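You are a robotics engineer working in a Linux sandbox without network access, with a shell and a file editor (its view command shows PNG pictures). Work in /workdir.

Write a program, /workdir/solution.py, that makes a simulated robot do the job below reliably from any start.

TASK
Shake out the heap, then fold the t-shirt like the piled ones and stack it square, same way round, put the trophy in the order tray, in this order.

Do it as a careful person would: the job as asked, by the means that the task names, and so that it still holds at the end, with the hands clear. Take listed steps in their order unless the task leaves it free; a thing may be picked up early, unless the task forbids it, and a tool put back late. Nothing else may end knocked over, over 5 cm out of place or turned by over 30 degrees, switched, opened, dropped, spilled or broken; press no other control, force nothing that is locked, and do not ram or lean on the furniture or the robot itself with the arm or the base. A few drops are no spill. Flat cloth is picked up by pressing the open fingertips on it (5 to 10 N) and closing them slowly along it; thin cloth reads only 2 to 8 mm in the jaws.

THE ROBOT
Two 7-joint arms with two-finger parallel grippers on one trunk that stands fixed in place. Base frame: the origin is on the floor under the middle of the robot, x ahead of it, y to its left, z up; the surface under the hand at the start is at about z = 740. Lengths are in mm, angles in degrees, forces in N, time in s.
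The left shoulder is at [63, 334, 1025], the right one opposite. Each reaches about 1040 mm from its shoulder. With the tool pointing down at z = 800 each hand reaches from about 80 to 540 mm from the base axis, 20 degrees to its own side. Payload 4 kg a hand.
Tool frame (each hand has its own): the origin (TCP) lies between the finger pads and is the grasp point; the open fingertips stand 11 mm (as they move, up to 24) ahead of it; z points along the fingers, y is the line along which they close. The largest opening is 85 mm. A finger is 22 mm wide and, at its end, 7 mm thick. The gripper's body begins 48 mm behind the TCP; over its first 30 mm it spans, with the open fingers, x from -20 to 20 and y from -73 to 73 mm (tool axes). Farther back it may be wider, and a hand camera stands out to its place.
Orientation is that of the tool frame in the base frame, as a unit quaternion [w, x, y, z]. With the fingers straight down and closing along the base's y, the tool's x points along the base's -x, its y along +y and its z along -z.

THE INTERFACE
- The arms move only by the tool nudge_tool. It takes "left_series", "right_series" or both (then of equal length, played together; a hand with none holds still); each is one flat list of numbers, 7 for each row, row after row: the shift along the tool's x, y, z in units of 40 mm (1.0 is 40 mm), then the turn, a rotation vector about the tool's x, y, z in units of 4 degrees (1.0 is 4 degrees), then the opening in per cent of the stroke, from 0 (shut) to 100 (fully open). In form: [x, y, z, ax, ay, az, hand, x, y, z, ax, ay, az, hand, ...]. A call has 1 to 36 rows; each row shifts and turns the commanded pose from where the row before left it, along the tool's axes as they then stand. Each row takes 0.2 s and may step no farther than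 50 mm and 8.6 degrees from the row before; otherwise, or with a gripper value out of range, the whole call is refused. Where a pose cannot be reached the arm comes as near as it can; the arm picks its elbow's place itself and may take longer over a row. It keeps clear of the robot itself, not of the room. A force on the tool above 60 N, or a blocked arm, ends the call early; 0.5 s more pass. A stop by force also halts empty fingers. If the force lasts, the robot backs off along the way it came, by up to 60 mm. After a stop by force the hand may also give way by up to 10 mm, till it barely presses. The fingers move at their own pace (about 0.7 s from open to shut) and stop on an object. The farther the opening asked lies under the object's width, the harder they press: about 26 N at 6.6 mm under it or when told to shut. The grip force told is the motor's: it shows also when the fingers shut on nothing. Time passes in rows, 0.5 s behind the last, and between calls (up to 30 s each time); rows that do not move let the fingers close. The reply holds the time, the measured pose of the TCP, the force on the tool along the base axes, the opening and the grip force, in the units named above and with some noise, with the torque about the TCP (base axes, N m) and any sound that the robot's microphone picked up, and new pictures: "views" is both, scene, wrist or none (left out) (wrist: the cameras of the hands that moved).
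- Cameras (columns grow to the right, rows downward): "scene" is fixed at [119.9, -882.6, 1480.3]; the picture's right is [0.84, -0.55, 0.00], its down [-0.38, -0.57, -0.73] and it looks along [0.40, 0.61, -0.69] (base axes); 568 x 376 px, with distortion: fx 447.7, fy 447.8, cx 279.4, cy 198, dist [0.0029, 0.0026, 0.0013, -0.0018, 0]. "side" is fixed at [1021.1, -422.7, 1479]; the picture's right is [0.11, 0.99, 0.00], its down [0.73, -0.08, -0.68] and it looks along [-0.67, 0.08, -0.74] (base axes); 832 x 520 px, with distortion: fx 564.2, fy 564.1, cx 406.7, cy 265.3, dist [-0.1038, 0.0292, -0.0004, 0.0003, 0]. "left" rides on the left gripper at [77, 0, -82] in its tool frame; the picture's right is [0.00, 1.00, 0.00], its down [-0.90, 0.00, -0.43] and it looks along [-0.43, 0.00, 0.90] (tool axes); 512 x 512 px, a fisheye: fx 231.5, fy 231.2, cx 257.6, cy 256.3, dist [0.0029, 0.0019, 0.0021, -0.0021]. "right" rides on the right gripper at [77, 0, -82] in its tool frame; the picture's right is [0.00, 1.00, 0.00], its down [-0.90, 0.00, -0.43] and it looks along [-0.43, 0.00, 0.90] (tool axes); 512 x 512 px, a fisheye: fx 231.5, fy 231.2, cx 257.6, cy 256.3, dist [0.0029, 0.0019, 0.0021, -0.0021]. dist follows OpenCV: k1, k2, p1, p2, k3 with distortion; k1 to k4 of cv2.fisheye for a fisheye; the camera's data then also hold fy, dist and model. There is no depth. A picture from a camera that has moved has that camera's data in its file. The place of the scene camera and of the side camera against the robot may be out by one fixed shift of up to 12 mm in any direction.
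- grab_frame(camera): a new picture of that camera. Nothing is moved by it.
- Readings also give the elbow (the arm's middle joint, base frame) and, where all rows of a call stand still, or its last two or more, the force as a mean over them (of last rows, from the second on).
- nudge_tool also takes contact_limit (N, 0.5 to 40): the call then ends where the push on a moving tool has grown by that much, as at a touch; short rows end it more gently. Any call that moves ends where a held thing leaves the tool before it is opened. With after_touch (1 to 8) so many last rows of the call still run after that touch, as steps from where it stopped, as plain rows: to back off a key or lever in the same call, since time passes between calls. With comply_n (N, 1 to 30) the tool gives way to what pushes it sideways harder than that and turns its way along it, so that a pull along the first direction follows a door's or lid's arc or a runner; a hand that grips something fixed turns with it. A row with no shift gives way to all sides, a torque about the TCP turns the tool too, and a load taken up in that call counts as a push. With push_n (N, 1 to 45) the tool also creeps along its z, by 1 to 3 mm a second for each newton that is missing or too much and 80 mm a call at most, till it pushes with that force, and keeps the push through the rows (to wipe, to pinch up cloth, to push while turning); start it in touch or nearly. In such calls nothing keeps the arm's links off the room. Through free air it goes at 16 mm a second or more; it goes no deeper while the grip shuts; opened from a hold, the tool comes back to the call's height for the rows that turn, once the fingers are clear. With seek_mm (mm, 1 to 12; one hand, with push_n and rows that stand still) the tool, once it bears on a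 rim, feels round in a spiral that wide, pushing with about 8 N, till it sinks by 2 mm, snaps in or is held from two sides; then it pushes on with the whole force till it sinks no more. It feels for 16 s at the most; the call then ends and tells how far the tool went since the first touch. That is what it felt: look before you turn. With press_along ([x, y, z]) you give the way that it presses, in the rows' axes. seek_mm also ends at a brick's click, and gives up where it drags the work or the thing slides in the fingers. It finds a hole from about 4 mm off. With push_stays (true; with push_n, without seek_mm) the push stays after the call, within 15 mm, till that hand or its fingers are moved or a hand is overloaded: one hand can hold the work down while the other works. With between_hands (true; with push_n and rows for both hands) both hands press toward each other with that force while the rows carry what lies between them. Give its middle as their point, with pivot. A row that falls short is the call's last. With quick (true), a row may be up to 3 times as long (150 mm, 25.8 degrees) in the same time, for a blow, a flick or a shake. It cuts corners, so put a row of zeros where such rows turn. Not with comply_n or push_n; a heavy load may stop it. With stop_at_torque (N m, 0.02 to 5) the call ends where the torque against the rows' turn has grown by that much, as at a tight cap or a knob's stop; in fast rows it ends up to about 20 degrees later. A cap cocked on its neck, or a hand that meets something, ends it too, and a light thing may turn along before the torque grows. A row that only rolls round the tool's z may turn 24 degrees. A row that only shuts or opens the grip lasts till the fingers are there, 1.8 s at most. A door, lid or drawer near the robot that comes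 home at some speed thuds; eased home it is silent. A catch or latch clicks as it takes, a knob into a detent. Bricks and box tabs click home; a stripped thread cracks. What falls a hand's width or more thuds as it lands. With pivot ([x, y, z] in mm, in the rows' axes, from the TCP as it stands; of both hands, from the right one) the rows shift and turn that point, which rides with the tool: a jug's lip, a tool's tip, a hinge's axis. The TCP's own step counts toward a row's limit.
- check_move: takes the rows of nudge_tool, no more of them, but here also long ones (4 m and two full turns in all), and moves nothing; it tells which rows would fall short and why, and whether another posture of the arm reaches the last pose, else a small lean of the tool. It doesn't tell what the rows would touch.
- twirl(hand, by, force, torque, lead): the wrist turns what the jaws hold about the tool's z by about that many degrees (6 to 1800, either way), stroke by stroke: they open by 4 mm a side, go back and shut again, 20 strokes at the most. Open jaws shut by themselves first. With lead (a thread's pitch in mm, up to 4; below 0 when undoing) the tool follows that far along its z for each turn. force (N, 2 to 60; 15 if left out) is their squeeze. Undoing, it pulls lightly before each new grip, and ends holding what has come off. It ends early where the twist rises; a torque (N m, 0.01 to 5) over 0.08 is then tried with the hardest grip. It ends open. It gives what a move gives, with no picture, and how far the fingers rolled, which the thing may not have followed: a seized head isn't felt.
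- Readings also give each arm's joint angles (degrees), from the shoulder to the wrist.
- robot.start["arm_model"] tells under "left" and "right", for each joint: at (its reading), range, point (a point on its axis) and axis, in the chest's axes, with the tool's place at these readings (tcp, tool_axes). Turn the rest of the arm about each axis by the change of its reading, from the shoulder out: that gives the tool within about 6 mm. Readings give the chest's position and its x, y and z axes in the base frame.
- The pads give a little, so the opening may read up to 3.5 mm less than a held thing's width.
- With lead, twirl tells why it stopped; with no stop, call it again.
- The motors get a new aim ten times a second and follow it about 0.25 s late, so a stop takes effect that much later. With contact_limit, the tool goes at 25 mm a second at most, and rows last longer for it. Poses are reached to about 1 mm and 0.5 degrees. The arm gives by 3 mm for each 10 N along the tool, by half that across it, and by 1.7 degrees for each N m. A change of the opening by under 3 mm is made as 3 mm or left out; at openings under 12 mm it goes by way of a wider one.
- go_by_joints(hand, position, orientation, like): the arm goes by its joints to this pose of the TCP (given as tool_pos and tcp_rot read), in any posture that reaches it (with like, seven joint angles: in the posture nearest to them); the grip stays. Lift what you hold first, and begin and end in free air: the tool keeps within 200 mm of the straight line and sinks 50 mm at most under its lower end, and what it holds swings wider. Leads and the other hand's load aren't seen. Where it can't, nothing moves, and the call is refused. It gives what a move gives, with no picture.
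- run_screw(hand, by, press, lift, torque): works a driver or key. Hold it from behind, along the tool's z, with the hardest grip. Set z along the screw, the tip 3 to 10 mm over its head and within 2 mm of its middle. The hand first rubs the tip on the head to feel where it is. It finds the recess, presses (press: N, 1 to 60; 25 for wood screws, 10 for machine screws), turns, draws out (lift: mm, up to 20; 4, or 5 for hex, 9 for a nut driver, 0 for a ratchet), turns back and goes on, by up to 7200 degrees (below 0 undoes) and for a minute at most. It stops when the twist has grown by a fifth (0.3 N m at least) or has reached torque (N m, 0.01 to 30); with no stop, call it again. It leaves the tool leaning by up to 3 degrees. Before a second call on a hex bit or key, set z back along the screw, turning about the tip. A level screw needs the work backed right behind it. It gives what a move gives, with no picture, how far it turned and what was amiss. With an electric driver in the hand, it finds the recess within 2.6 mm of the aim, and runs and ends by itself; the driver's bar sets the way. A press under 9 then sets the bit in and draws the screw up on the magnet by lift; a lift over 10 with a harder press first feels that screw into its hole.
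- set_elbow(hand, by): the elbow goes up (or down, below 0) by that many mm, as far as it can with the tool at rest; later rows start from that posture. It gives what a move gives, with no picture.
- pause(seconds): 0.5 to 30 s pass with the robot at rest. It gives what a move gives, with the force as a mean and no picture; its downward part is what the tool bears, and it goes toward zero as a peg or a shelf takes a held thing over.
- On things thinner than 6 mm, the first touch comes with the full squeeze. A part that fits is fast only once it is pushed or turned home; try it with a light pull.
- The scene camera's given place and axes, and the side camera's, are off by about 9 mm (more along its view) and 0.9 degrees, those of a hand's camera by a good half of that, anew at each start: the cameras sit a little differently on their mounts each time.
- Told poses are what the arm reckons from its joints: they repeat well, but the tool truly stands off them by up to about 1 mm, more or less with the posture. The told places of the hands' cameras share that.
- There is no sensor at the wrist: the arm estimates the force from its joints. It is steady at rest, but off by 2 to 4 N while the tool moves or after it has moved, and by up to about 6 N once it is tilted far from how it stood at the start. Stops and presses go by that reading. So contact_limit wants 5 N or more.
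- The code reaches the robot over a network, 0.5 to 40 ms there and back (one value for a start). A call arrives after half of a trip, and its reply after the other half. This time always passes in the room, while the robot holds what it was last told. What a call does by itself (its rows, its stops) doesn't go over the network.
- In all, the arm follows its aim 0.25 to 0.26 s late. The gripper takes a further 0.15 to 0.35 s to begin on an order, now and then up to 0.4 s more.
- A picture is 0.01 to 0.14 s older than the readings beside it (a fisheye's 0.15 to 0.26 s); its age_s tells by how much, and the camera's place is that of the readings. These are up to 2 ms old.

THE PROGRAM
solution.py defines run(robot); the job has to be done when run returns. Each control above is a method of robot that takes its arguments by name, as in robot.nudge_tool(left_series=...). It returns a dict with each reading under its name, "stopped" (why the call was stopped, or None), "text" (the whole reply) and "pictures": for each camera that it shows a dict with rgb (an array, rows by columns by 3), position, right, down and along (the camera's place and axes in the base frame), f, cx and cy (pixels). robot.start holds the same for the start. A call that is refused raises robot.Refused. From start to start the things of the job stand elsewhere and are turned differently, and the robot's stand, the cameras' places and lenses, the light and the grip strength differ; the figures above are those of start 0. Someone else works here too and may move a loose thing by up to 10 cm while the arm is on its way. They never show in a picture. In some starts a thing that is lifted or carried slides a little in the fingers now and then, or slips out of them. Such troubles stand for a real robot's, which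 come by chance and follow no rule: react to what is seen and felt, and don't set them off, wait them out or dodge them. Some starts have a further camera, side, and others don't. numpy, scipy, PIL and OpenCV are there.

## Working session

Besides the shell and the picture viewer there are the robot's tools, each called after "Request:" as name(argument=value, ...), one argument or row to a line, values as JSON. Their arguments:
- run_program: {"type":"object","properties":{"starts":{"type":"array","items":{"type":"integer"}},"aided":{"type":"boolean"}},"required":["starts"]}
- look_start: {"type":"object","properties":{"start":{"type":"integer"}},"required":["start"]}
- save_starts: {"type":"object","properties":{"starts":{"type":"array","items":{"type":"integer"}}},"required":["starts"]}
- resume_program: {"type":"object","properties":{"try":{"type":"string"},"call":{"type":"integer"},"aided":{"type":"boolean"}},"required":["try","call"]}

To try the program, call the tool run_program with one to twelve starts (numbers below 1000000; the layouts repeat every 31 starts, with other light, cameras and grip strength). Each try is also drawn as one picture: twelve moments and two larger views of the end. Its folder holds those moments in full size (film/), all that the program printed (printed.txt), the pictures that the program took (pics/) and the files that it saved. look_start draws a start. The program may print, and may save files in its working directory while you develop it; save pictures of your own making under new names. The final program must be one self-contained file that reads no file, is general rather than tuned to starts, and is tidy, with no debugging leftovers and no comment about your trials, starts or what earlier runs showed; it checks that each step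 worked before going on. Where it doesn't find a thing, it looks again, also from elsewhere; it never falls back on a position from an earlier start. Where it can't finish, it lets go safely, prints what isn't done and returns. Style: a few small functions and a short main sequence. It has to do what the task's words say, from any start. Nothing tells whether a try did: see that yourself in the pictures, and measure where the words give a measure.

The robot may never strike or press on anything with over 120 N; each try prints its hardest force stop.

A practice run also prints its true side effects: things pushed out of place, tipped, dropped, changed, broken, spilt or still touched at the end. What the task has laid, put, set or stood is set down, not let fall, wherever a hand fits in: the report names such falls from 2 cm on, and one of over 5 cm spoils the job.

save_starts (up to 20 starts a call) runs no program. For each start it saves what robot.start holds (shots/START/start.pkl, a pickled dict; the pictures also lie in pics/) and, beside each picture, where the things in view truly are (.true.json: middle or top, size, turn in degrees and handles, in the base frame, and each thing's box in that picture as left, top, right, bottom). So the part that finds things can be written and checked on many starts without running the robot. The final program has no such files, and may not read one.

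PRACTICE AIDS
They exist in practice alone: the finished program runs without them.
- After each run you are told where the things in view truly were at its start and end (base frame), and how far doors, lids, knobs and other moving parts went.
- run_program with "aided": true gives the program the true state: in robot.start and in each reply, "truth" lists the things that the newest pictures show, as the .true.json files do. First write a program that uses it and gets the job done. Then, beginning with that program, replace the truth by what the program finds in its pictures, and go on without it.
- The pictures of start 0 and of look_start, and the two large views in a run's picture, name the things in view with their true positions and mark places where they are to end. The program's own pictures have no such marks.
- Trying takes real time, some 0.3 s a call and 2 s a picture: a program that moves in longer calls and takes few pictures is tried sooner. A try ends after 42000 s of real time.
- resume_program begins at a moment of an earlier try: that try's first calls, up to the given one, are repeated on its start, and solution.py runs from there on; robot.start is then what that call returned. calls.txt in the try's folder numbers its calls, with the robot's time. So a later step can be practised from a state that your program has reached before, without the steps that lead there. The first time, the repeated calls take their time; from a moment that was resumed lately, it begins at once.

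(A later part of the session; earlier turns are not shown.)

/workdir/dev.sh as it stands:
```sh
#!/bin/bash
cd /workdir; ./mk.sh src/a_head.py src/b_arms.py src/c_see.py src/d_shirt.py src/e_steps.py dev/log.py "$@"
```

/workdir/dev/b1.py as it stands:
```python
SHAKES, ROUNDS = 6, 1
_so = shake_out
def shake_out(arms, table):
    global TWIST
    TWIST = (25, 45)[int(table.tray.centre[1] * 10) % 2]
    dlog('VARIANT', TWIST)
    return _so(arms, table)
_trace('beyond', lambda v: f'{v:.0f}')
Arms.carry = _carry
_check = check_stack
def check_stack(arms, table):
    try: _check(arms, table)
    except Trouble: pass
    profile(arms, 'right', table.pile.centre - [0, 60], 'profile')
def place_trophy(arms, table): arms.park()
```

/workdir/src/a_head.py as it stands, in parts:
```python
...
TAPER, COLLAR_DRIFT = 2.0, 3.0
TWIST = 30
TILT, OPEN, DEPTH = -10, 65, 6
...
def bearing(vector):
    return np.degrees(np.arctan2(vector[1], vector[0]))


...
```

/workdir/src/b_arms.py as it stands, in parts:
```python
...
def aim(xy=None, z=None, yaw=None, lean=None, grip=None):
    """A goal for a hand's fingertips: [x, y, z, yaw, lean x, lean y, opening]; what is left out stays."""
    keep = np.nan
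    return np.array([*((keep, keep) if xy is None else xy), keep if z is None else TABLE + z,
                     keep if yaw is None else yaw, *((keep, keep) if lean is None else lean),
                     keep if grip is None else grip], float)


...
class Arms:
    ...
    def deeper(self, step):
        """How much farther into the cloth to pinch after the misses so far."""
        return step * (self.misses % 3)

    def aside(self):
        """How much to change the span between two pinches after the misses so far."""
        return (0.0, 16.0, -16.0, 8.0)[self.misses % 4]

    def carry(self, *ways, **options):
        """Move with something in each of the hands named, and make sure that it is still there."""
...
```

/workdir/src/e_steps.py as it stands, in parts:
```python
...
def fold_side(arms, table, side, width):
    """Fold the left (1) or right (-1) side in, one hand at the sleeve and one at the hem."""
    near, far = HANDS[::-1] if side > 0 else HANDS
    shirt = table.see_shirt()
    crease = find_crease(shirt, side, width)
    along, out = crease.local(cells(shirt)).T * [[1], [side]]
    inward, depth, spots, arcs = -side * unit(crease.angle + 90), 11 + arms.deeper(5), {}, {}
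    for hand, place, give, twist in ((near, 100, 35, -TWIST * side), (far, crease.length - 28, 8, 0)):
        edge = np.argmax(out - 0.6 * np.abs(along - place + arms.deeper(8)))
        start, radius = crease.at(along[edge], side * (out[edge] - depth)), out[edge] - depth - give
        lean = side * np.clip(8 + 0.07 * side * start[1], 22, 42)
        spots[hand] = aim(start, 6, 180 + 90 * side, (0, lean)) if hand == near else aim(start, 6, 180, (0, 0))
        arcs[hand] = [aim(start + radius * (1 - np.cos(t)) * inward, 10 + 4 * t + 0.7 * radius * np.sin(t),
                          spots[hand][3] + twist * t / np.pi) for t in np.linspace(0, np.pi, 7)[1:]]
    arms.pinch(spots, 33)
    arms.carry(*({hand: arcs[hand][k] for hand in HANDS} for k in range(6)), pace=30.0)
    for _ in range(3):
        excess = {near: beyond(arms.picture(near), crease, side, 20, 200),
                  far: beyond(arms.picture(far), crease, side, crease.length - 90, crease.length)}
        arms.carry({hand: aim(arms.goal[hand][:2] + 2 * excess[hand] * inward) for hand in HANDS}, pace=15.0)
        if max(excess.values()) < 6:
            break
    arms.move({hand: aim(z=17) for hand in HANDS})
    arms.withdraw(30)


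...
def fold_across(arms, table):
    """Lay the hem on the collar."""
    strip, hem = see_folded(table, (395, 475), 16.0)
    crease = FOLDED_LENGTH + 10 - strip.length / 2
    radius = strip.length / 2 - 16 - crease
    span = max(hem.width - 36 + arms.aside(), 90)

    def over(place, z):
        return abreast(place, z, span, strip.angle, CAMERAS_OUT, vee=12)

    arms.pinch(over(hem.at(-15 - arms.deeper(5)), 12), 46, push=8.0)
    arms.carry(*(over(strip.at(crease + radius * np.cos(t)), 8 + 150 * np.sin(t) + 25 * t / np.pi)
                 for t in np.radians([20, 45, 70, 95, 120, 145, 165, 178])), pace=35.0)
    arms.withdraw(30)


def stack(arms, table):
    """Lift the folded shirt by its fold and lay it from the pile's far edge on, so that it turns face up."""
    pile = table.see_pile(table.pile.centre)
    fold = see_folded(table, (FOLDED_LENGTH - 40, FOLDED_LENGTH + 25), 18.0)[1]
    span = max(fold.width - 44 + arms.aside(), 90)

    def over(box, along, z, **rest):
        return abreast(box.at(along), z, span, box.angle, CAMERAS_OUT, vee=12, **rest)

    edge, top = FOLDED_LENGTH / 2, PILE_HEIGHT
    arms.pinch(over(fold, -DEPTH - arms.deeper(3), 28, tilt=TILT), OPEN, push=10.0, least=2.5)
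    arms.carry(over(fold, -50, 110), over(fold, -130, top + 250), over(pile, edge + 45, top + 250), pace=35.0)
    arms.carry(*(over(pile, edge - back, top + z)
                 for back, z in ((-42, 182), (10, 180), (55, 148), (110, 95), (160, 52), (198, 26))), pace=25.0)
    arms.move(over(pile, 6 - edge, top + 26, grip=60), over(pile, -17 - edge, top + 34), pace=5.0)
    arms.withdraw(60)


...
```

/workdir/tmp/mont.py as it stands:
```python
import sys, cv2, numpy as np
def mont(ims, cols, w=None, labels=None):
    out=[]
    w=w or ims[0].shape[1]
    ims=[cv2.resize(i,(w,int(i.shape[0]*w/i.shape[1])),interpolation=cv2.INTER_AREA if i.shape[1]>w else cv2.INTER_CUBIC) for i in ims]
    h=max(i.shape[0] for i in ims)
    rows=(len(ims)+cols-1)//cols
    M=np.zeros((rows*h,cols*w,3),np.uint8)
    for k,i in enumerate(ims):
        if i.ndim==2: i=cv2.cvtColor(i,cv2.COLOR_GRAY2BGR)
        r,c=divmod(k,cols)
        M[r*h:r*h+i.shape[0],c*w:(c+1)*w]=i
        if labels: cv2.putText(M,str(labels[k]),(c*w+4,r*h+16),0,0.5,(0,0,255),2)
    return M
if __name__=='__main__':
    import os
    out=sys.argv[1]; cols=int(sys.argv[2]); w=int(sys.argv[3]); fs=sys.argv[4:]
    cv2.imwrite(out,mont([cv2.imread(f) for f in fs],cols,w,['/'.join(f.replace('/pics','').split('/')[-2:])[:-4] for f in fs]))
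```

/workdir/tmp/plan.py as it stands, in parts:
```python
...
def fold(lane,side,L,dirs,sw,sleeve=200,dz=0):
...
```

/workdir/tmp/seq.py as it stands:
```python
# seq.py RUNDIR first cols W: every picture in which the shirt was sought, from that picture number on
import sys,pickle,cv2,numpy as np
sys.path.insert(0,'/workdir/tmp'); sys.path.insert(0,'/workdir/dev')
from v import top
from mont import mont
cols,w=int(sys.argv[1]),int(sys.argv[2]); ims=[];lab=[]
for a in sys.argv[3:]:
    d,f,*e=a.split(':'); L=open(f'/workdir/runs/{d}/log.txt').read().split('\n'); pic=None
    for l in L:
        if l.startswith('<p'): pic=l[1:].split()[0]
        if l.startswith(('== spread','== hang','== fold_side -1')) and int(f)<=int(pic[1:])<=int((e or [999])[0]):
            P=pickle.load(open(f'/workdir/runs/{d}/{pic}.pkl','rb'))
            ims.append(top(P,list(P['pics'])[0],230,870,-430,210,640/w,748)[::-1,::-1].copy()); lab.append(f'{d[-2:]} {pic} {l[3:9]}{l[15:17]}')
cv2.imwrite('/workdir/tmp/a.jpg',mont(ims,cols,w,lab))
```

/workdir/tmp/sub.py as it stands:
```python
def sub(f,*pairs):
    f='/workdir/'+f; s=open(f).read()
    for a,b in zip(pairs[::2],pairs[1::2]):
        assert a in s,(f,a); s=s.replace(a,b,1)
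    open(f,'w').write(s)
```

View /workdir/tmp/b.jpg

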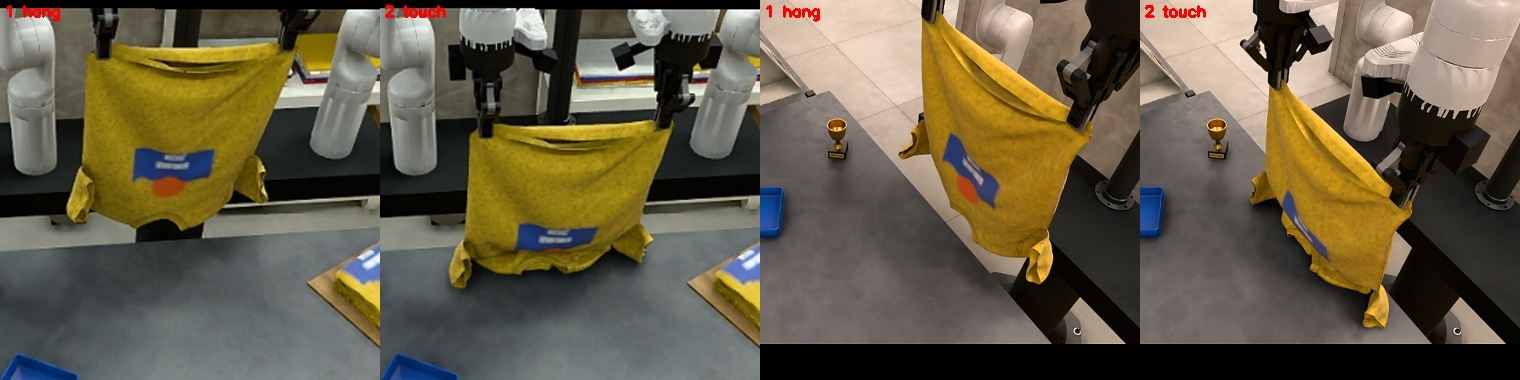

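View /workdir/tmp/a.jpg

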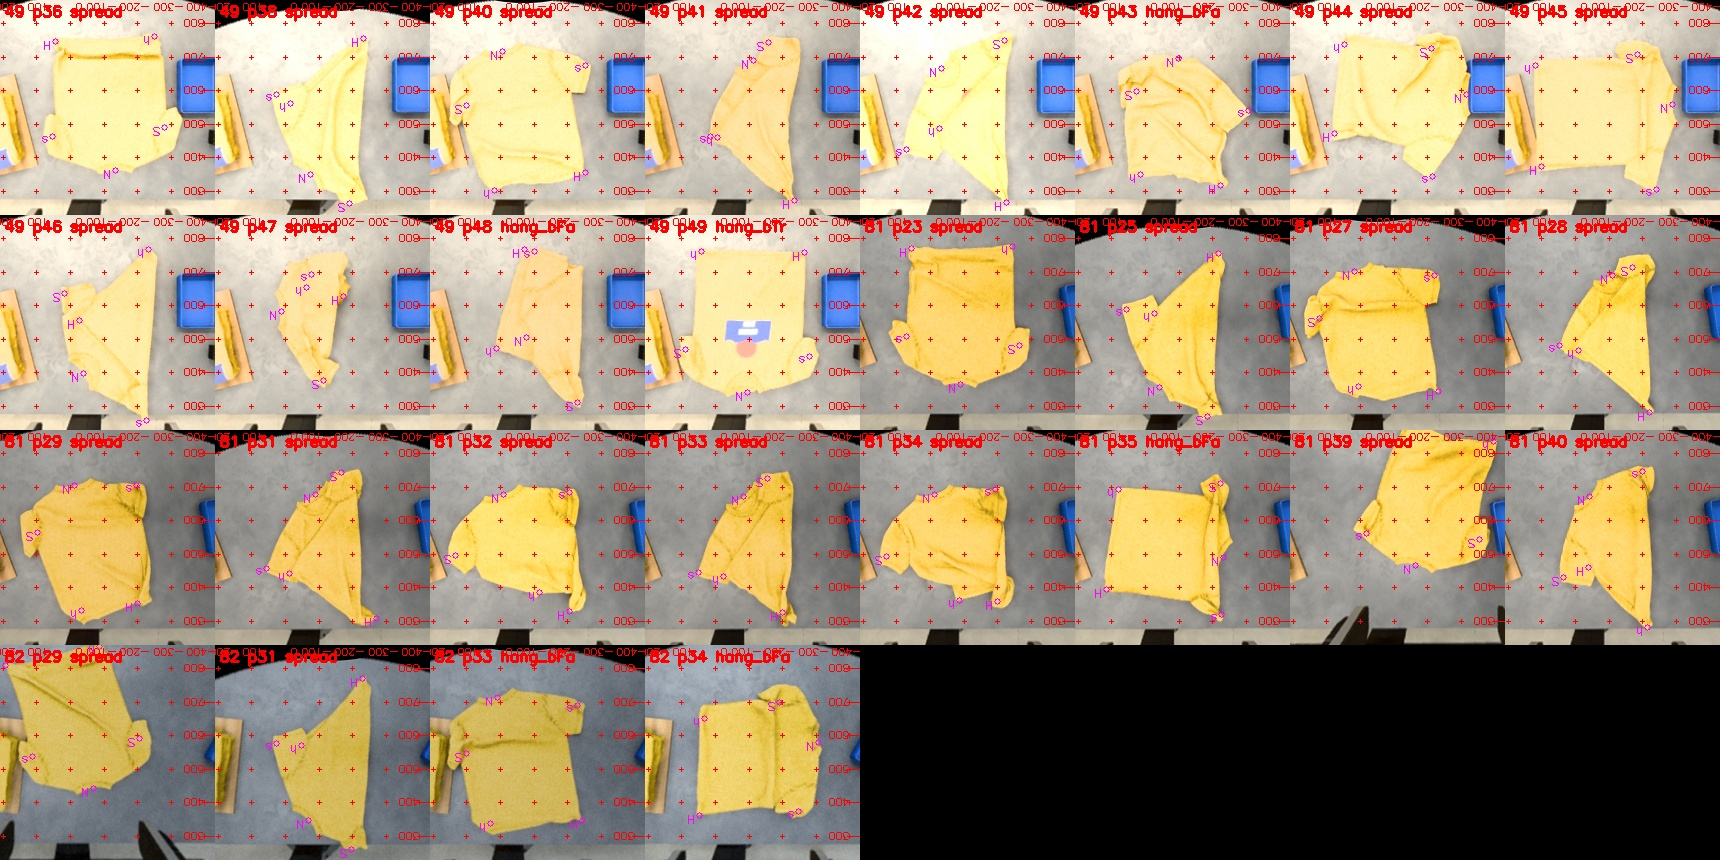

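```bash
cd /workdir; sed -n '/<p35/,/<p39/p' runs/035_start81/log.txt | cut -c1-250; echo; sed -n '/^RES dip/,/<p27/p' runs/035_start82/log.txt | cut -c1-250;  sed -n '/<p34/,/<p38/p' runs/035_start82/log.txt | grep -E 'find_|lies|==' | cut -c1-250; python3 tmp/seq.py 6 250 035_start82:34:40
```

```text
<p35 right t=805.9 real=7743>
    find_shirt [527. -75.] area 117380.0 print 0.0 box [535. -76.] -6.5 435x371 {'centre': [520, -109, 748], 'top_z': 782, 'own_corners': [[395, 116, 756], [694, 81, 742], [710, -223, 749], [320, -225, 764]], 'neck': [489, -231, 742]}
    find_hem [545. 102.] 82.6 0x309
    lies_flat False
== hang_by_hem False
[pinch 7r] t=820.9 real=7770  | l [410,108,6] F[0,1,2] w33.9 J[22,40,-15,112,20,31,-43] | r [676,73,5] F[0,0,2] w33.5 J[34,73,6,31,-6,72,-39] | c177 sw11,-3
[pinch 5r] t=823.2 real=7826  | l [411,107,4] F[0,2,6] w2.3 J[22,40,-15,112,20,30,-43] | r [678,73,4] F[-2,-1,7] w2.3 J[34,73,6,31,-6,72,-39] | c178 sw11,-3
[_staged_carry 17r] t=827.1 real=7914  | l [502,45,457] F[-1,2,1] w2.3 J[15,34,-53,36,32,111,43] | r [504,-226,456] F[0,1,1] w2.0 J[22,20,17,50,-7,108,-98] | c273 sw40,-8
[_staged_carry 5r] t=828.7 real=7942  | l [502,44,460] F[1,1,0] w2.3 J[15,33,-52,37,31,110,44] | r [503,-224,460] F[0,1,1] w2.0 J[23,20,17,49,-6,108,-99] | c270 sw39,-8
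[_staged_carry 19r] t=833.2 real=8041  | l [743,44,13] F[0,2,0] w2.3 J[14,76,-40,32,41,74,55] | r [742,-224,12] F[-1,0,0] w2.0 J[12,68,13,40,-13,73,-94] | c268 sw41,-10
[grip 1r] t=834.6 real=8072  | l [742,44,13] F[0,2,0] w34.3 J[14,76,-40,32,41,74,55] | r [742,-223,13] F[-1,0,1] w33.9 J[12,68,13,40,-13,73,-94] | c268 sw41,-10
[withdraw 7r] t=837.2 real=8124  | l [743,155,179] F[-2,2,1] w85.0 J[5,62,-44,31,39,88,64] | r [742,-335,180] F[0,2,2] w85.0 J[3,58,14,32,-12,89,-86] | c490 sw42,-10
<p36 right t=845.2 real=8132>
!! find_shirt Trouble('the shirt was not found')
<p37 left t=853.3 real=8139>
!! find_shirt Trouble('the shirt was not found')
<p38 right t=862.4 real=8147>
    find_shirt [ 658. -213.] area 130656.0 print 0.0 box [ 672. -201.] -6.2 451x412 {'centre': [655, -210, 747], 'top_z': 779, 'own_corners': [[899, -152, 752], [836, -397, 745], [545, -353, 748], [561, -18, 763]], 'neck': [466, -164, 742]}
<p39 right t=865.9 real=8151>

RES dip p22 L 198 R 211 len 439 True
[pinch 7r] t=336.8 real=1225  | l [761,30,6] F[-2,2,1] w34.3 J[24,72,6,33,-7,65,72] | r [748,-243,6] F[1,-1,-1] w34.0 J[9,69,6,38,-6,73,82] | c275 sw-4,-4
[pinch 5r] t=339.4 real=1272  | l [763,29,4] F[-3,2,6] w2.4 J[24,72,6,32,-7,65,72] | r [749,-242,3] F[0,0,7] w2.7 J[9,70,6,38,-6,72,82] | c272 sw-4,-4
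[_staged_carry 14r] t=342.7 real=1326  | l [504,33,455] F[1,1,-2] w2.4 J[34,29,0,36,0,107,56] | r [503,-240,456] F[0,-1,-1] w2.7 J[10,20,-3,51,1,107,78] | c275 sw1,2
[_staged_carry 5r] t=344.3 real=1347  | l [501,35,461] F[-1,2,-2] w2.4 J[35,28,3,36,-2,107,57] | r [502,-240,459] F[2,-2,-2] w2.7 J[9,19,-3,51,1,107,78] | c277 sw-1,2
[_staged_carry 21r] t=349.8 real=1435  | l [745,33,11] F[0,1,0] w2.4 J[24,72,2,31,-2,70,67] | r [746,-241,14] F[1,-2,-1] w2.7 J[7,68,-1,39,1,72,82] | c275 sw-0,3
[grip 1r] t=351.9 real=1474  | l [745,33,11] F[0,1,0] w34.0 J[24,72,2,31,-2,70,67] | r [746,-241,13] F[1,-2,-1] w33.7 J[7,68,-1,39,1,72,82] | c275 sw-0,3
[withdraw 7r] t=353.8 real=1512  | l [747,145,181] F[-2,-1,-1] w85.2 J[15,57,1,33,-1,83,76] | r [746,-350,179] F[1,-1,-1] w85.2 J[-2,58,-2,31,2,88,91] | c494 sw1,4
<p23 right t=366.9 real=1532>
!! find_shirt Trouble('the shirt was not found')
<p24 left t=375.5 real=1540>
    find_shirt [642. -32.] area 136264.0 print 0.0 box [647. -43.] 6.0 444x431 {'centre': [633, -20, 746], 'top_z': 771, 'own_corners': [[808, 194, 746], [866, -85, 750], [593, -205, 747], [537, 113, 741]], 'neck': [442, -68, 742]}
<p25 right t=385.4 real=1550>
    find_shirt [640. -24.] area 132060.0 print 0.0 box [645. -30.] 6.2 440x411 {'centre': [633, -20, 746], 'top_z': 771, 'own_corners': [[808, 194, 746], [866, -85, 750], [593, -205, 747], [537, 113, 741]], 'neck': [442, -68, 742]}
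    find_hem None
RES slant nohem
<p26 right t=389.6 real=1555>
!! find_shirt Trouble('the shirt was not found')
<p27 left t=398.2 real=1564>
    find_shirt [ 543. -131.] area 123600.0 print 0.0 box [ 551. -131.] 0.6 400x378 {'centre': [549, -137, 747], 'top_z': 778, 'own_corners': [[363, 48, 747], [652, 32, 742], [698, -190, 744], [374, -248, 743]], 'neck': [581, -307, 742]}
    find_hem [526.  48.] 87.2 0x324
    lies_flat False
== hang_by_hem False
    find_shirt [ 569. -131.] area 140320.0 print 0.0 box [ 569. -136.] 5.3 435x401 {'centre': [565, -135, 745], 'top_z': 766, 'own_corners': [[759, 58, 750], [750, -228, 747], [500, -285, 746], [440, 30, 742]], 'neck': [372, -176, 742]}
    find_hem [ 767. -103.] 0.4 0x326
    lies_flat False
== hang_by_hem False
    find_shirt [ 569. -130.] area 140348.0 print 0.0 box [ 570. -133.] 6.3 436x399 {'centre': [565, -133, 745], 'top_z': 766, 'own_corners': [[759, 60, 748], [753, -225, 745], [499, -281, 746], [439, 30, 742]], 'neck': [372, -175, 742]}
    find_hem [ 767. -102.] 0.3 0x328
    lies_flat False
== hang_by_hem False
    find_shirt [ 570. -133.] area 141172.0 print 0.0 box [ 569. -136.] 5.5 431x409 {'centre': [567, -137, 745], 'top_z': 767, 'own_corners': [[756, 62, 746], [753, -229, 746], [511, -288, 746], [440, 31, 742]], 'neck': [374, -178, 742]}
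    find_hem [ 768. -104.] 0.7 0x332
    lies_flat False
== hang_by_hem False
```

View /workdir/tmp/a.jpg

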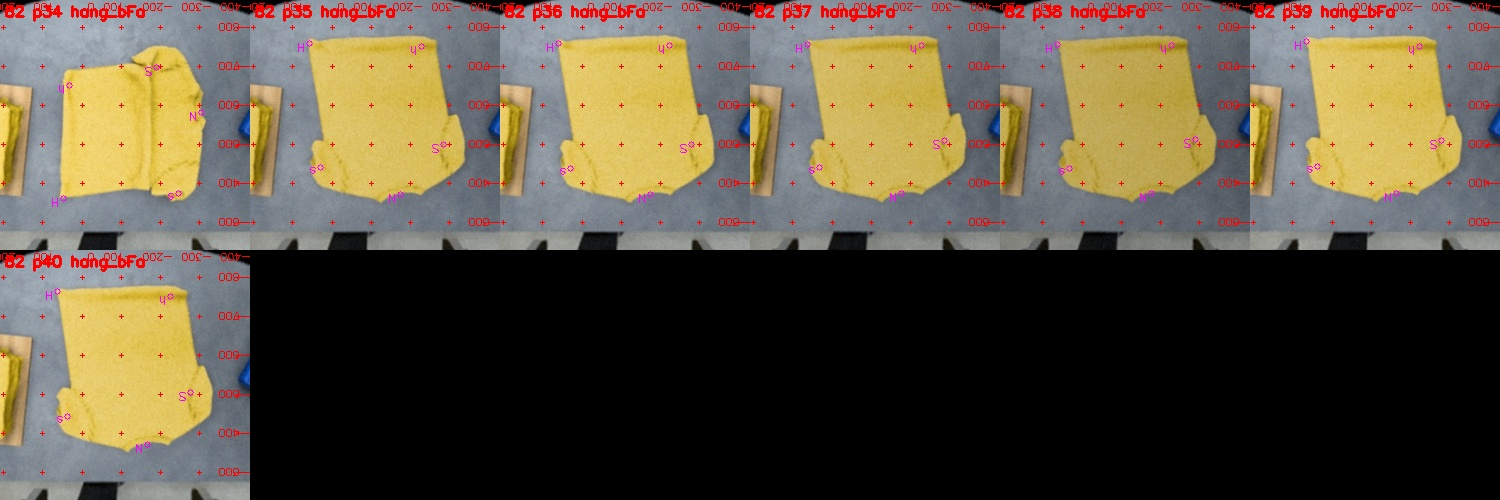

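```bash
cd /workdir/tmp; cat > ed8.py <<'E'
from sub import sub
sub('src/e_steps.py','''    for hand, place, give, twist in ((near, 100, 35, -TWIST * side), (far, crease.length - 28, 8, 0)):''',
'''    for hand, place, give in ((near, PLACE, 24), (far, crease.length - 28, 8)):''',
'''        lean = side * np.clip(8 + 0.07 * side * start[1], 22, 42)
        spots[hand] = aim(start, 6, 180 + 90 * side, (0, lean)) if hand == near else aim(start, 6, 180, (0, 0))
        arcs[hand] = [aim(start + radius * (1 - np.cos(t)) * inward, 10 + 4 * t + 0.7 * radius * np.sin(t),
                          spots[hand][3] + twist * t / np.pi) for t in np.linspace(0, np.pi, 7)[1:]]
''','''        lean = (33, side * np.clip(0.09 * side * start[1] - 9, 12, 40)) if hand == near else (0, 0)
        spots[hand] = aim(start, 6, 180 + bearing(lean), lean)
        arcs[hand] = [aim(start + radius * (1 - np.cos(t)) * inward, 10 + 4 * t + 0.7 * radius * np.sin(t))
                      for t in np.linspace(0, np.pi, 7)[1:]]
''','max(hem.width - 36 + arms.aside(), 90)','max(hem.width - 40 - arms.deeper(10), 90)',
'max(fold.width - 44 + arms.aside(), 90)','max(fold.width - 62 - arms.deeper(12), 90)','least=2.5','least=1.2 if arms.misses else 2.5')
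sub('src/b_arms.py','''    def aside(self):
        """How much to change the span between two pinches after the misses so far."""
        return (0.0, 16.0, -16.0, 8.0)[self.misses % 4]

''','')
sub('src/a_head.py','TWIST = 30','PLACE = 100')
sub('dev/b1.py','global TWIST','global PLACE','TWIST = (25, 45)','PLACE = (100, 125)',"'VARIANT', TWIST","'VARIANT', PLACE")
E
python3 ed8.py; cd ..; ./dev.sh dev/res.py dev/b1.py
```

```text
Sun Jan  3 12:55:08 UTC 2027
```

Request:
run_program(
  starts=[44,45,48,49,57,59,79,80,81,82,83,84],
  aided=true,
)

```text
start 44: the program ran to its end; ended at 529 s after 213 calls; force stops 0; side effects: none; picture: runs/036_start44/film.png
truly, at the start (base frame, mm): printed yellow t-shirt middle [507.0, -149.0, 772.0], its own corners (two of the hem, then the upper outer ends) [[586.0, -145.0, 741.0], [514.0, -154.0, 741.0], [458.0, -51.0, 741.0], [562.0, -226.0, 741.0]], the middle of its top edge [423.0, -127.0, 745.0], 20% lying open; trophy middle [416.0, -472.0, 785.0], turned -49.0 degrees; order tray top [557.0, -493.0, 744.0], turned -109.0 degrees; folded yellow t-shirt middle [448.0, 181.0, 777.0], turned -103.0 degrees; folded yellow t-shirt middle [456.0, 168.0, 756.0], turned -105.0 degrees; shirt board middle [454.0, 176.0, 743.0], turned -104.0 degrees; order tray middle [557.0, -493.0, 755.0], turned -109.0 degrees
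truly, at the end (base frame, mm): printed yellow t-shirt middle [454.0, -189.0, 753.0], its own corners (two of the hem, then the upper outer ends) [[356.0, -168.0, 744.0], [352.0, -187.0, 745.0], [423.0, -267.0, 752.0], [452.0, -156.0, 751.0]], the middle of its top edge [348.0, -186.0, 742.0], 25% lying open; trophy middle [416.0, -472.0, 785.0], turned -49.0 degrees; order tray top [557.0, -493.0, 744.0], turned -109.0 degrees; folded yellow t-shirt middle [448.0, 181.0, 777.0], turned -103.0 degrees; folded yellow t-shirt middle [456.0, 168.0, 756.0], turned -105.0 degrees; order tray middle [557.0, -493.0, 755.0], turned -109.0 degrees; shirt board middle [454.0, 176.0, 743.0], turned -104.0 degrees
Trying again: a pinch caught too little cloth
Trying again: a pinch caught too little cloth
Trying again: a pinch caught too little cloth
Not done: fold and stack the t-shirt; put the trophy in the order tray (a pinch caught too little cloth)

start 45: the program ran to its end; ended at 468 s after 191 calls; force stops 0; side effects: none; picture: runs/036_start45/film.png
truly, at the start (base frame, mm): printed yellow t-shirt middle [557.0, -49.0, 772.0], its own corners (two of the hem, then the upper outer ends) [[636.0, -45.0, 741.0], [564.0, -54.0, 741.0], [508.0, 49.0, 741.0], [612.0, -126.0, 741.0]], the middle of its top edge [473.0, -27.0, 745.0], 20% lying open; trophy middle [418.0, -440.0, 785.0], turned 142.0 degrees; order tray top [679.0, -368.0, 744.0], turned -118.0 degrees; order tray middle [679.0, -368.0, 755.0], turned -118.0 degrees; folded yellow t-shirt middle [521.0, 317.0, 777.0], turned -61.0 degrees; folded yellow t-shirt middle [533.0, 311.0, 756.0], turned -63.0 degrees; shirt board middle [529.0, 317.0, 743.0], turned -62.0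 degrees
truly, at the end (base frame, mm): printed yellow t-shirt middle [512.0, 312.0, 804.0], its own corners (two of the hem, then the upper outer ends) [[545.0, 441.0, 791.0], [572.0, 327.0, 793.0], [584.0, 270.0, 805.0], [526.0, 322.0, 808.0]], the middle of its top edge [611.0, 373.0, 789.0], 28% lying open; trophy middle [418.0, -440.0, 785.0], turned 142.0 degrees; order tray top [679.0, -368.0, 744.0], turned -118.0 degrees; folded yellow t-shirt middle [521.0, 317.0, 777.0], turned -61.0 degrees; folded yellow t-shirt middle [533.0, 311.0, 756.0], turned -63.0 degrees; order tray middle [679.0, -368.0, 755.0], turned -118.0 degrees; shirt board middle [529.0, 317.0, 743.0], turned -62.0 degrees
Trying again: a pinch caught too little cloth

start 48: the program ran to its end; ended at 438 s after 178 calls; force stops 0; side effects: none; picture: runs/036_start48/film.png
truly, at the start (base frame, mm): printed yellow t-shirt middle [557.0, -149.0, 772.0], its own corners (two of the hem, then the upper outer ends) [[636.0, -145.0, 741.0], [564.0, -154.0, 741.0], [508.0, -51.0, 741.0], [612.0, -226.0, 741.0]], the middle of its top edge [473.0, -127.0, 745.0], 20% lying open; trophy middle [401.0, -468.0, 785.0], turned 12.0 degrees; order tray top [679.0, -524.0, 744.0], turned -80.0 degrees; order tray middle [679.0, -524.0, 755.0], turned -80.0 degrees
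truly, at the end (base frame, mm): printed yellow t-shirt middle [570.0, 309.0, 803.0], its own corners (two of the hem, then the upper outer ends) [[653.0, 421.0, 797.0], [657.0, 311.0, 797.0], [597.0, 272.0, 809.0], [598.0, 378.0, 804.0]], the middle of its top edge [683.0, 319.0, 789.0], 27% lying open; trophy middle [401.0, -468.0, 785.0], turned 12.0 degrees; order tray top [679.0, -524.0, 744.0], turned -80.0 degrees; folded yellow t-shirt middle [578.0, 311.0, 777.0], turned -76.0 degrees; folded yellow t-shirt middle [592.0, 312.0, 756.0], turned -78.0 degrees; shirt board middle [586.0, 309.0, 743.0], turned -77.0 degrees; order tray middle [679.0, -524.0, 755.0], turned -80.0 degrees

start 49: the program ran to its end; ended at 464 s after 188 calls; force stops 0; side effects: none; picture: runs/036_start49/film.png
truly, at the start (base frame, mm): printed yellow t-shirt middle [513.0, -31.0, 772.0], its own corners (two of the hem, then the upper outer ends) [[434.0, -35.0, 741.0], [506.0, -26.0, 741.0], [562.0, -129.0, 741.0], [458.0, 46.0, 741.0]], the middle of its top edge [597.0, -53.0, 745.0], 21% lying open; trophy middle [463.0, -437.0, 785.0], turned -3.0 degrees; order tray top [614.0, -374.0, 744.0], turned -89.0 degrees; order tray middle [614.0, -374.0, 755.0], turned -89.0 degrees; folded yellow t-shirt middle [475.0, 236.0, 777.0], turned -74.0 degrees; folded yellow t-shirt middle [488.0, 237.0, 756.0], turned -77.0 degrees; shirt board middle [482.0, 235.0, 743.0], turned -75.0 degrees
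truly, at the end (base frame, mm): printed yellow t-shirt middle [468.0, 243.0, 802.0], its own corners (two of the hem, then the upper outer ends) [[551.0, 291.0, 798.0], [565.0, 220.0, 796.0], [511.0, 175.0, 793.0], [508.0, 259.0, 807.0]], the middle of its top edge [582.0, 272.0, 789.0], 28% lying open; trophy middle [463.0, -437.0, 785.0], turned -3.0 degrees; order tray top [614.0, -374.0, 744.0], turned -89.0 degrees; folded yellow t-shirt middle [475.0, 241.0, 777.0], turned -75.0 degrees; folded yellow t-shirt middle [488.0, 242.0, 756.0], turned -78.0 degrees; shirt board middle [482.0, 239.0, 743.0], turned -76.0 degrees; order tray middle [614.0, -374.0, 755.0], turned -89.0 degrees
Trying again: a pinch caught too little cloth

start 57: the program ran to its end; ended at 534 s after 210 calls; force stops 0; side effects: none; picture: runs/036_start57/film.png
truly, at the start (base frame, mm): printed yellow t-shirt middle [513.0, -131.0, 772.0], its own corners (two of the hem, then the upper outer ends) [[434.0, -135.0, 741.0], [506.0, -126.0, 741.0], [562.0, -229.0, 741.0], [458.0, -54.0, 741.0]], the middle of its top edge [597.0, -153.0, 745.0], 21% lying open; trophy middle [394.0, -521.0, 785.0], turned 13.0 degrees; order tray top [571.0, -464.0, 744.0], turned -104.0 degrees; order tray middle [571.0, -464.0, 755.0], turned -104.0 degrees
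truly, at the end (base frame, mm): printed yellow t-shirt middle [467.0, -126.0, 753.0], its own corners (two of the hem, then the upper outer ends) [[364.0, -140.0, 746.0], [384.0, -150.0, 750.0], [450.0, -201.0, 759.0], [447.0, -141.0, 755.0]], the middle of its top edge [356.0, -116.0, 742.0], 26% lying open; trophy middle [394.0, -521.0, 785.0], turned 13.0 degrees; order tray top [571.0, -464.0, 744.0], turned -104.0 degrees; folded yellow t-shirt middle [467.0, 272.0, 777.0], turned -77.0 degrees; folded yellow t-shirt middle [480.0, 273.0, 756.0], turned -80.0 degrees; order tray middle [571.0, -464.0, 755.0], turned -104.0 degrees; shirt board middle [474.0, 270.0, 743.0], turned -78.0 degrees
Trying again: a pinch caught too little cloth
Trying again: a pinch caught too little cloth
Trying again: a pinch caught too little cloth
Not done: fold and stack the t-shirt; put the trophy in the order tray (a pinch caught too little cloth)

start 59: the program ran to its end; ended at 477 s after 188 calls; force stops 0; side effects: none; picture: runs/036_start59/film.png
truly, at the start (base frame, mm): printed yellow t-shirt middle [513.0, -81.0, 772.0], its own corners (two of the hem, then the upper outer ends) [[434.0, -85.0, 741.0], [506.0, -76.0, 741.0], [562.0, -179.0, 741.0], [458.0, -4.0, 741.0]], the middle of its top edge [597.0, -103.0, 745.0], 21% lying open; trophy middle [454.0, -440.0, 785.0], turned -33.0 degrees; order tray top [630.0, -412.0, 744.0], turned -124.0 degrees; order tray middle [630.0, -412.0, 755.0], turned -124.0 degrees; folded yellow t-shirt middle [433.0, 203.0, 777.0], turned -87.0 degrees; folded yellow t-shirt middle [445.0, 197.0, 756.0], turned -90.0 degrees; shirt board middle [440.0, 200.0, 743.0], turned -89.0 degrees
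truly, at the end (base frame, mm): printed yellow t-shirt middle [418.0, 207.0, 803.0], its own corners (two of the hem, then the upper outer ends) [[489.0, 234.0, 809.0], [501.0, 189.0, 810.0], [451.0, 134.0, 799.0], [437.0, 221.0, 801.0]], the middle of its top edge [542.0, 215.0, 789.0], 28% lying open; trophy middle [454.0, -440.0, 785.0], turned -33.0 degrees; order tray top [630.0, -412.0, 744.0], turned -124.0 degrees; folded yellow t-shirt middle [433.0, 203.0, 777.0], turned -87.0 degrees; folded yellow t-shirt middle [445.0, 197.0, 756.0], turned -90.0 degrees; shirt board middle [440.0, 200.0, 743.0], turned -89.0 degrees; order tray middle [630.0, -412.0, 755.0], turned -124.0 degrees
Trying again: a pinch caught too little cloth

start 79: the program ran to its end; ended at 441 s after 183 calls; force stops 0; side effects: none; picture: runs/036_start79/film.png
truly, at the start (base frame, mm): printed yellow t-shirt middle [557.0, -149.0, 772.0], its own corners (two of the hem, then the upper outer ends) [[636.0, -145.0, 741.0], [564.0, -154.0, 741.0], [508.0, -51.0, 741.0], [612.0, -226.0, 741.0]], the middle of its top edge [473.0, -127.0, 745.0], 20% lying open; trophy middle [401.0, -468.0, 785.0], turned 12.0 degrees; order tray top [679.0, -524.0, 744.0], turned -80.0 degrees; order tray middle [679.0, -524.0, 755.0], turned -80.0 degrees
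truly, at the end (base frame, mm): printed yellow t-shirt middle [572.0, 324.0, 801.0], its own corners (two of the hem, then the upper outer ends) [[639.0, 397.0, 794.0], [669.0, 297.0, 797.0], [631.0, 269.0, 809.0], [586.0, 346.0, 799.0]], the middle of its top edge [674.0, 379.0, 789.0], 29% lying open; trophy middle [401.0, -468.0, 785.0], turned 12.0 degrees; order tray top [679.0, -524.0, 744.0], turned -80.0 degrees; folded yellow t-shirt middle [578.0, 311.0, 777.0], turned -76.0 degrees; folded yellow t-shirt middle [592.0, 312.0, 756.0], turned -78.0 degrees; shirt board middle [586.0, 309.0, 743.0], turned -77.0 degrees; order tray middle [679.0, -524.0, 755.0], turned -80.0 degrees

start 80: the program ran to its end; ended at 516 s after 204 calls; force stops 0; side effects: none; picture: runs/036_start80/film.png
truly, at the start (base frame, mm): printed yellow t-shirt middle [513.0, -31.0, 772.0], its own corners (two of the hem, then the upper outer ends) [[434.0, -35.0, 741.0], [506.0, -26.0, 741.0], [562.0, -129.0, 741.0], [458.0, 46.0, 741.0]], the middle of its top edge [597.0, -53.0, 745.0], 21% lying open; trophy middle [463.0, -437.0, 785.0], turned -3.0 degrees; order tray top [614.0, -374.0, 744.0], turned -89.0 degrees; folded yellow t-shirt middle [475.0, 236.0, 777.0], turned -74.0 degrees; order tray middle [614.0, -374.0, 755.0], turned -89.0 degrees; folded yellow t-shirt middle [488.0, 237.0, 756.0], turned -77.0 degrees; shirt board middle [482.0, 235.0, 743.0], turned -75.0 degrees
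truly, at the end (base frame, mm): printed yellow t-shirt middle [469.0, 240.0, 804.0], its own corners (two of the hem, then the upper outer ends) [[530.0, 285.0, 789.0], [553.0, 235.0, 794.0], [545.0, 169.0, 791.0], [499.0, 241.0, 806.0]], the middle of its top edge [581.0, 292.0, 788.0], 29% lying open; trophy middle [463.0, -437.0, 785.0], turned -3.0 degrees; order tray top [614.0, -374.0, 744.0], turned -89.0 degrees; folded yellow t-shirt middle [475.0, 236.0, 777.0], turned -74.0 degrees; folded yellow t-shirt middle [488.0, 237.0, 756.0], turned -77.0 degrees; shirt board middle [482.0, 235.0, 743.0], turned -75.0 degrees; order tray middle [614.0, -374.0, 755.0], turned -89.0 degrees
Trying again: a pinch caught too little cloth
Trying again: a pinch caught too little cloth

start 81: the program ran to its end; ended at 490 s after 194 calls; force stops 0; side effects: none; picture: runs/036_start81/film.png
truly, at the start (base frame, mm): printed yellow t-shirt middle [513.0, -81.0, 772.0], its own corners (two of the hem, then the upper outer ends) [[434.0, -85.0, 741.0], [506.0, -76.0, 741.0], [562.0, -179.0, 741.0], [458.0, -4.0, 741.0]], the middle of its top edge [597.0, -103.0, 745.0], 21% lying open; trophy middle [364.0, -487.0, 785.0], turned -169.0 degrees; order tray top [584.0, -455.0, 744.0], turned -81.0 degrees; order tray middle [584.0, -455.0, 755.0], turned -81.0 degrees; folded yellow t-shirt middle [516.0, 313.0, 777.0], turned -68.0 degrees; folded yellow t-shirt middle [529.0, 311.0, 756.0], turned -71.0 degrees
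truly, at the end (base frame, mm): printed yellow t-shirt middle [505.0, 317.0, 802.0], its own corners (two of the hem, then the upper outer ends) [[579.0, 387.0, 797.0], [600.0, 311.0, 792.0], [563.0, 274.0, 805.0], [534.0, 339.0, 802.0]], the middle of its top edge [604.0, 399.0, 787.0], 28% lying open; trophy middle [364.0, -487.0, 785.0], turned -169.0 degrees; order tray top [584.0, -455.0, 744.0], turned -81.0 degrees; folded yellow t-shirt middle [516.0, 313.0, 777.0], turned -68.0 degrees; folded yellow t-shirt middle [529.0, 311.0, 756.0], turned -71.0 degrees; shirt board middle [524.0, 313.0, 743.0], turned -69.0 degrees; order tray middle [584.0, -455.0, 755.0], turned -81.0 degrees
Trying again: a pinch caught too little cloth

start 82: the program ran to its end; ended at 441 s after 180 calls; force stops 0; side effects: none; picture: runs/036_start82/film.png
truly, at the start (base frame, mm): printed yellow t-shirt middle [513.0, -131.0, 772.0], its own corners (two of the hem, then the upper outer ends) [[434.0, -135.0, 741.0], [506.0, -126.0, 741.0], [562.0, -229.0, 741.0], [458.0, -54.0, 741.0]], the middle of its top edge [597.0, -153.0, 745.0], 21% lying open; trophy middle [380.0, -567.0, 785.0], turned 168.0 degrees; order tray top [574.0, -487.0, 744.0], turned -119.0 degrees; order tray middle [574.0, -487.0, 755.0], turned -119.0 degrees; folded yellow t-shirt middle [508.0, 253.0, 777.0], turned -94.0 degrees; folded yellow t-shirt middle [518.0, 240.0, 756.0], turned -97.0 degrees; shirt board middle [515.0, 249.0, 743.0], turned -96.0 degrees
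truly, at the end (base frame, mm): printed yellow t-shirt middle [490.0, 253.0, 801.0], its own corners (two of the hem, then the upper outer ends) [[598.0, 259.0, 797.0], [585.0, 219.0, 798.0], [505.0, 157.0, 788.0], [507.0, 236.0, 802.0]], the middle of its top edge [605.0, 263.0, 797.0], 27% lying open; trophy middle [380.0, -567.0, 785.0], turned 168.0 degrees; order tray top [574.0, -487.0, 744.0], turned -119.0 degrees; folded yellow t-shirt middle [508.0, 253.0, 777.0], turned -94.0 degrees; folded yellow t-shirt middle [518.0, 240.0, 756.0], turned -97.0 degrees; shirt board middle [515.0, 249.0, 743.0], turned -96.0 degrees; order tray middle [574.0, -487.0, 755.0], turned -119.0 degrees

start 83: the program ran to its end; ended at 237 s after 95 calls; force stops 0; side effects: none; picture: runs/036_start83/film.png
truly, at the start (base frame, mm): printed yellow t-shirt middle [463.0, -131.0, 772.0], its own corners (two of the hem, then the upper outer ends) [[384.0, -135.0, 741.0], [456.0, -126.0, 741.0], [512.0, -229.0, 741.0], [408.0, -54.0, 741.0]], the middle of its top edge [547.0, -153.0, 745.0], 21% lying open; trophy middle [400.0, -490.0, 785.0], turned 30.0 degrees; order tray top [573.0, -462.0, 744.0], turned -90.0 degrees; folded yellow t-shirt middle [460.0, 147.0, 777.0], turned -97.0 degrees; folded yellow t-shirt middle [469.0, 131.0, 756.0], turned -100.0 degrees; order tray middle [573.0, -462.0, 755.0], turned -90.0 degrees; shirt board middle [467.0, 142.0, 743.0], turned -99.0 degrees
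truly, at the end (base frame, mm): printed yellow t-shirt middle [551.0, -185.0, 745.0], its own corners (two of the hem, then the upper outer ends) [[746.0, -35.0, 758.0], [738.0, -338.0, 764.0], [462.0, -356.0, 748.0], [437.0, 12.0, 757.0]], the middle of its top edge [351.0, -182.0, 744.0], 88% lying open; trophy middle [400.0, -490.0, 785.0], turned 30.0 degrees; order tray top [573.0, -462.0, 744.0], turned -90.0 degrees; folded yellow t-shirt middle [460.0, 147.0, 777.0], turned -97.0 degrees; folded yellow t-shirt middle [469.0, 131.0, 756.0], turned -100.0 degrees; order tray middle [573.0, -462.0, 755.0], turned -90.0 degrees; shirt board middle [467.0, 142.0, 743.0], turned -99.0 degrees
Not done: fold and stack the t-shirt; put the trophy in the order tray (a move was refused: it found no way there; nothing moved)

start 84: the program ran to its end; ended at 436 s after 180 calls; force stops 0; side effects: none; picture: runs/036_start84/film.png
truly, at the start (base frame, mm): printed yellow t-shirt middle [557.0, -149.0, 772.0], its own corners (two of the hem, then the upper outer ends) [[636.0, -145.0, 741.0], [564.0, -154.0, 741.0], [508.0, -51.0, 741.0], [612.0, -226.0, 741.0]], the middle of its top edge [473.0, -127.0, 745.0], 20% lying open; trophy middle [391.0, -445.0, 785.0], turned -140.0 degrees; order tray top [566.0, -454.0, 744.0], turned 153.0 degrees; order tray middle [566.0, -454.0, 755.0], turned 153.0 degrees; folded yellow t-shirt middle [507.0, 269.0, 777.0], turned -72.0 degrees; folded yellow t-shirt middle [520.0, 269.0, 756.0], turned -75.0 degrees; shirt board middle [515.0, 268.0, 743.0], turned -74.0 degrees
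truly, at the end (base frame, mm): printed yellow t-shirt middle [504.0, 270.0, 803.0], its own corners (two of the hem, then the upper outer ends) [[562.0, 335.0, 793.0], [552.0, 271.0, 798.0], [566.0, 238.0, 792.0], [520.0, 294.0, 804.0]], the middle of its top edge [619.0, 309.0, 776.0], 30% lying open; trophy middle [391.0, -445.0, 785.0], turned -140.0 degrees; order tray top [566.0, -454.0, 744.0], turned 153.0 degrees; folded yellow t-shirt middle [507.0, 269.0, 777.0], turned -72.0 degrees; folded yellow t-shirt middle [520.0, 269.0, 756.0], turned -75.0 degrees; order tray middle [566.0, -454.0, 755.0], turned 153.0 degrees; shirt board middle [515.0, 268.0, 743.0], turned -74.0 degrees
```

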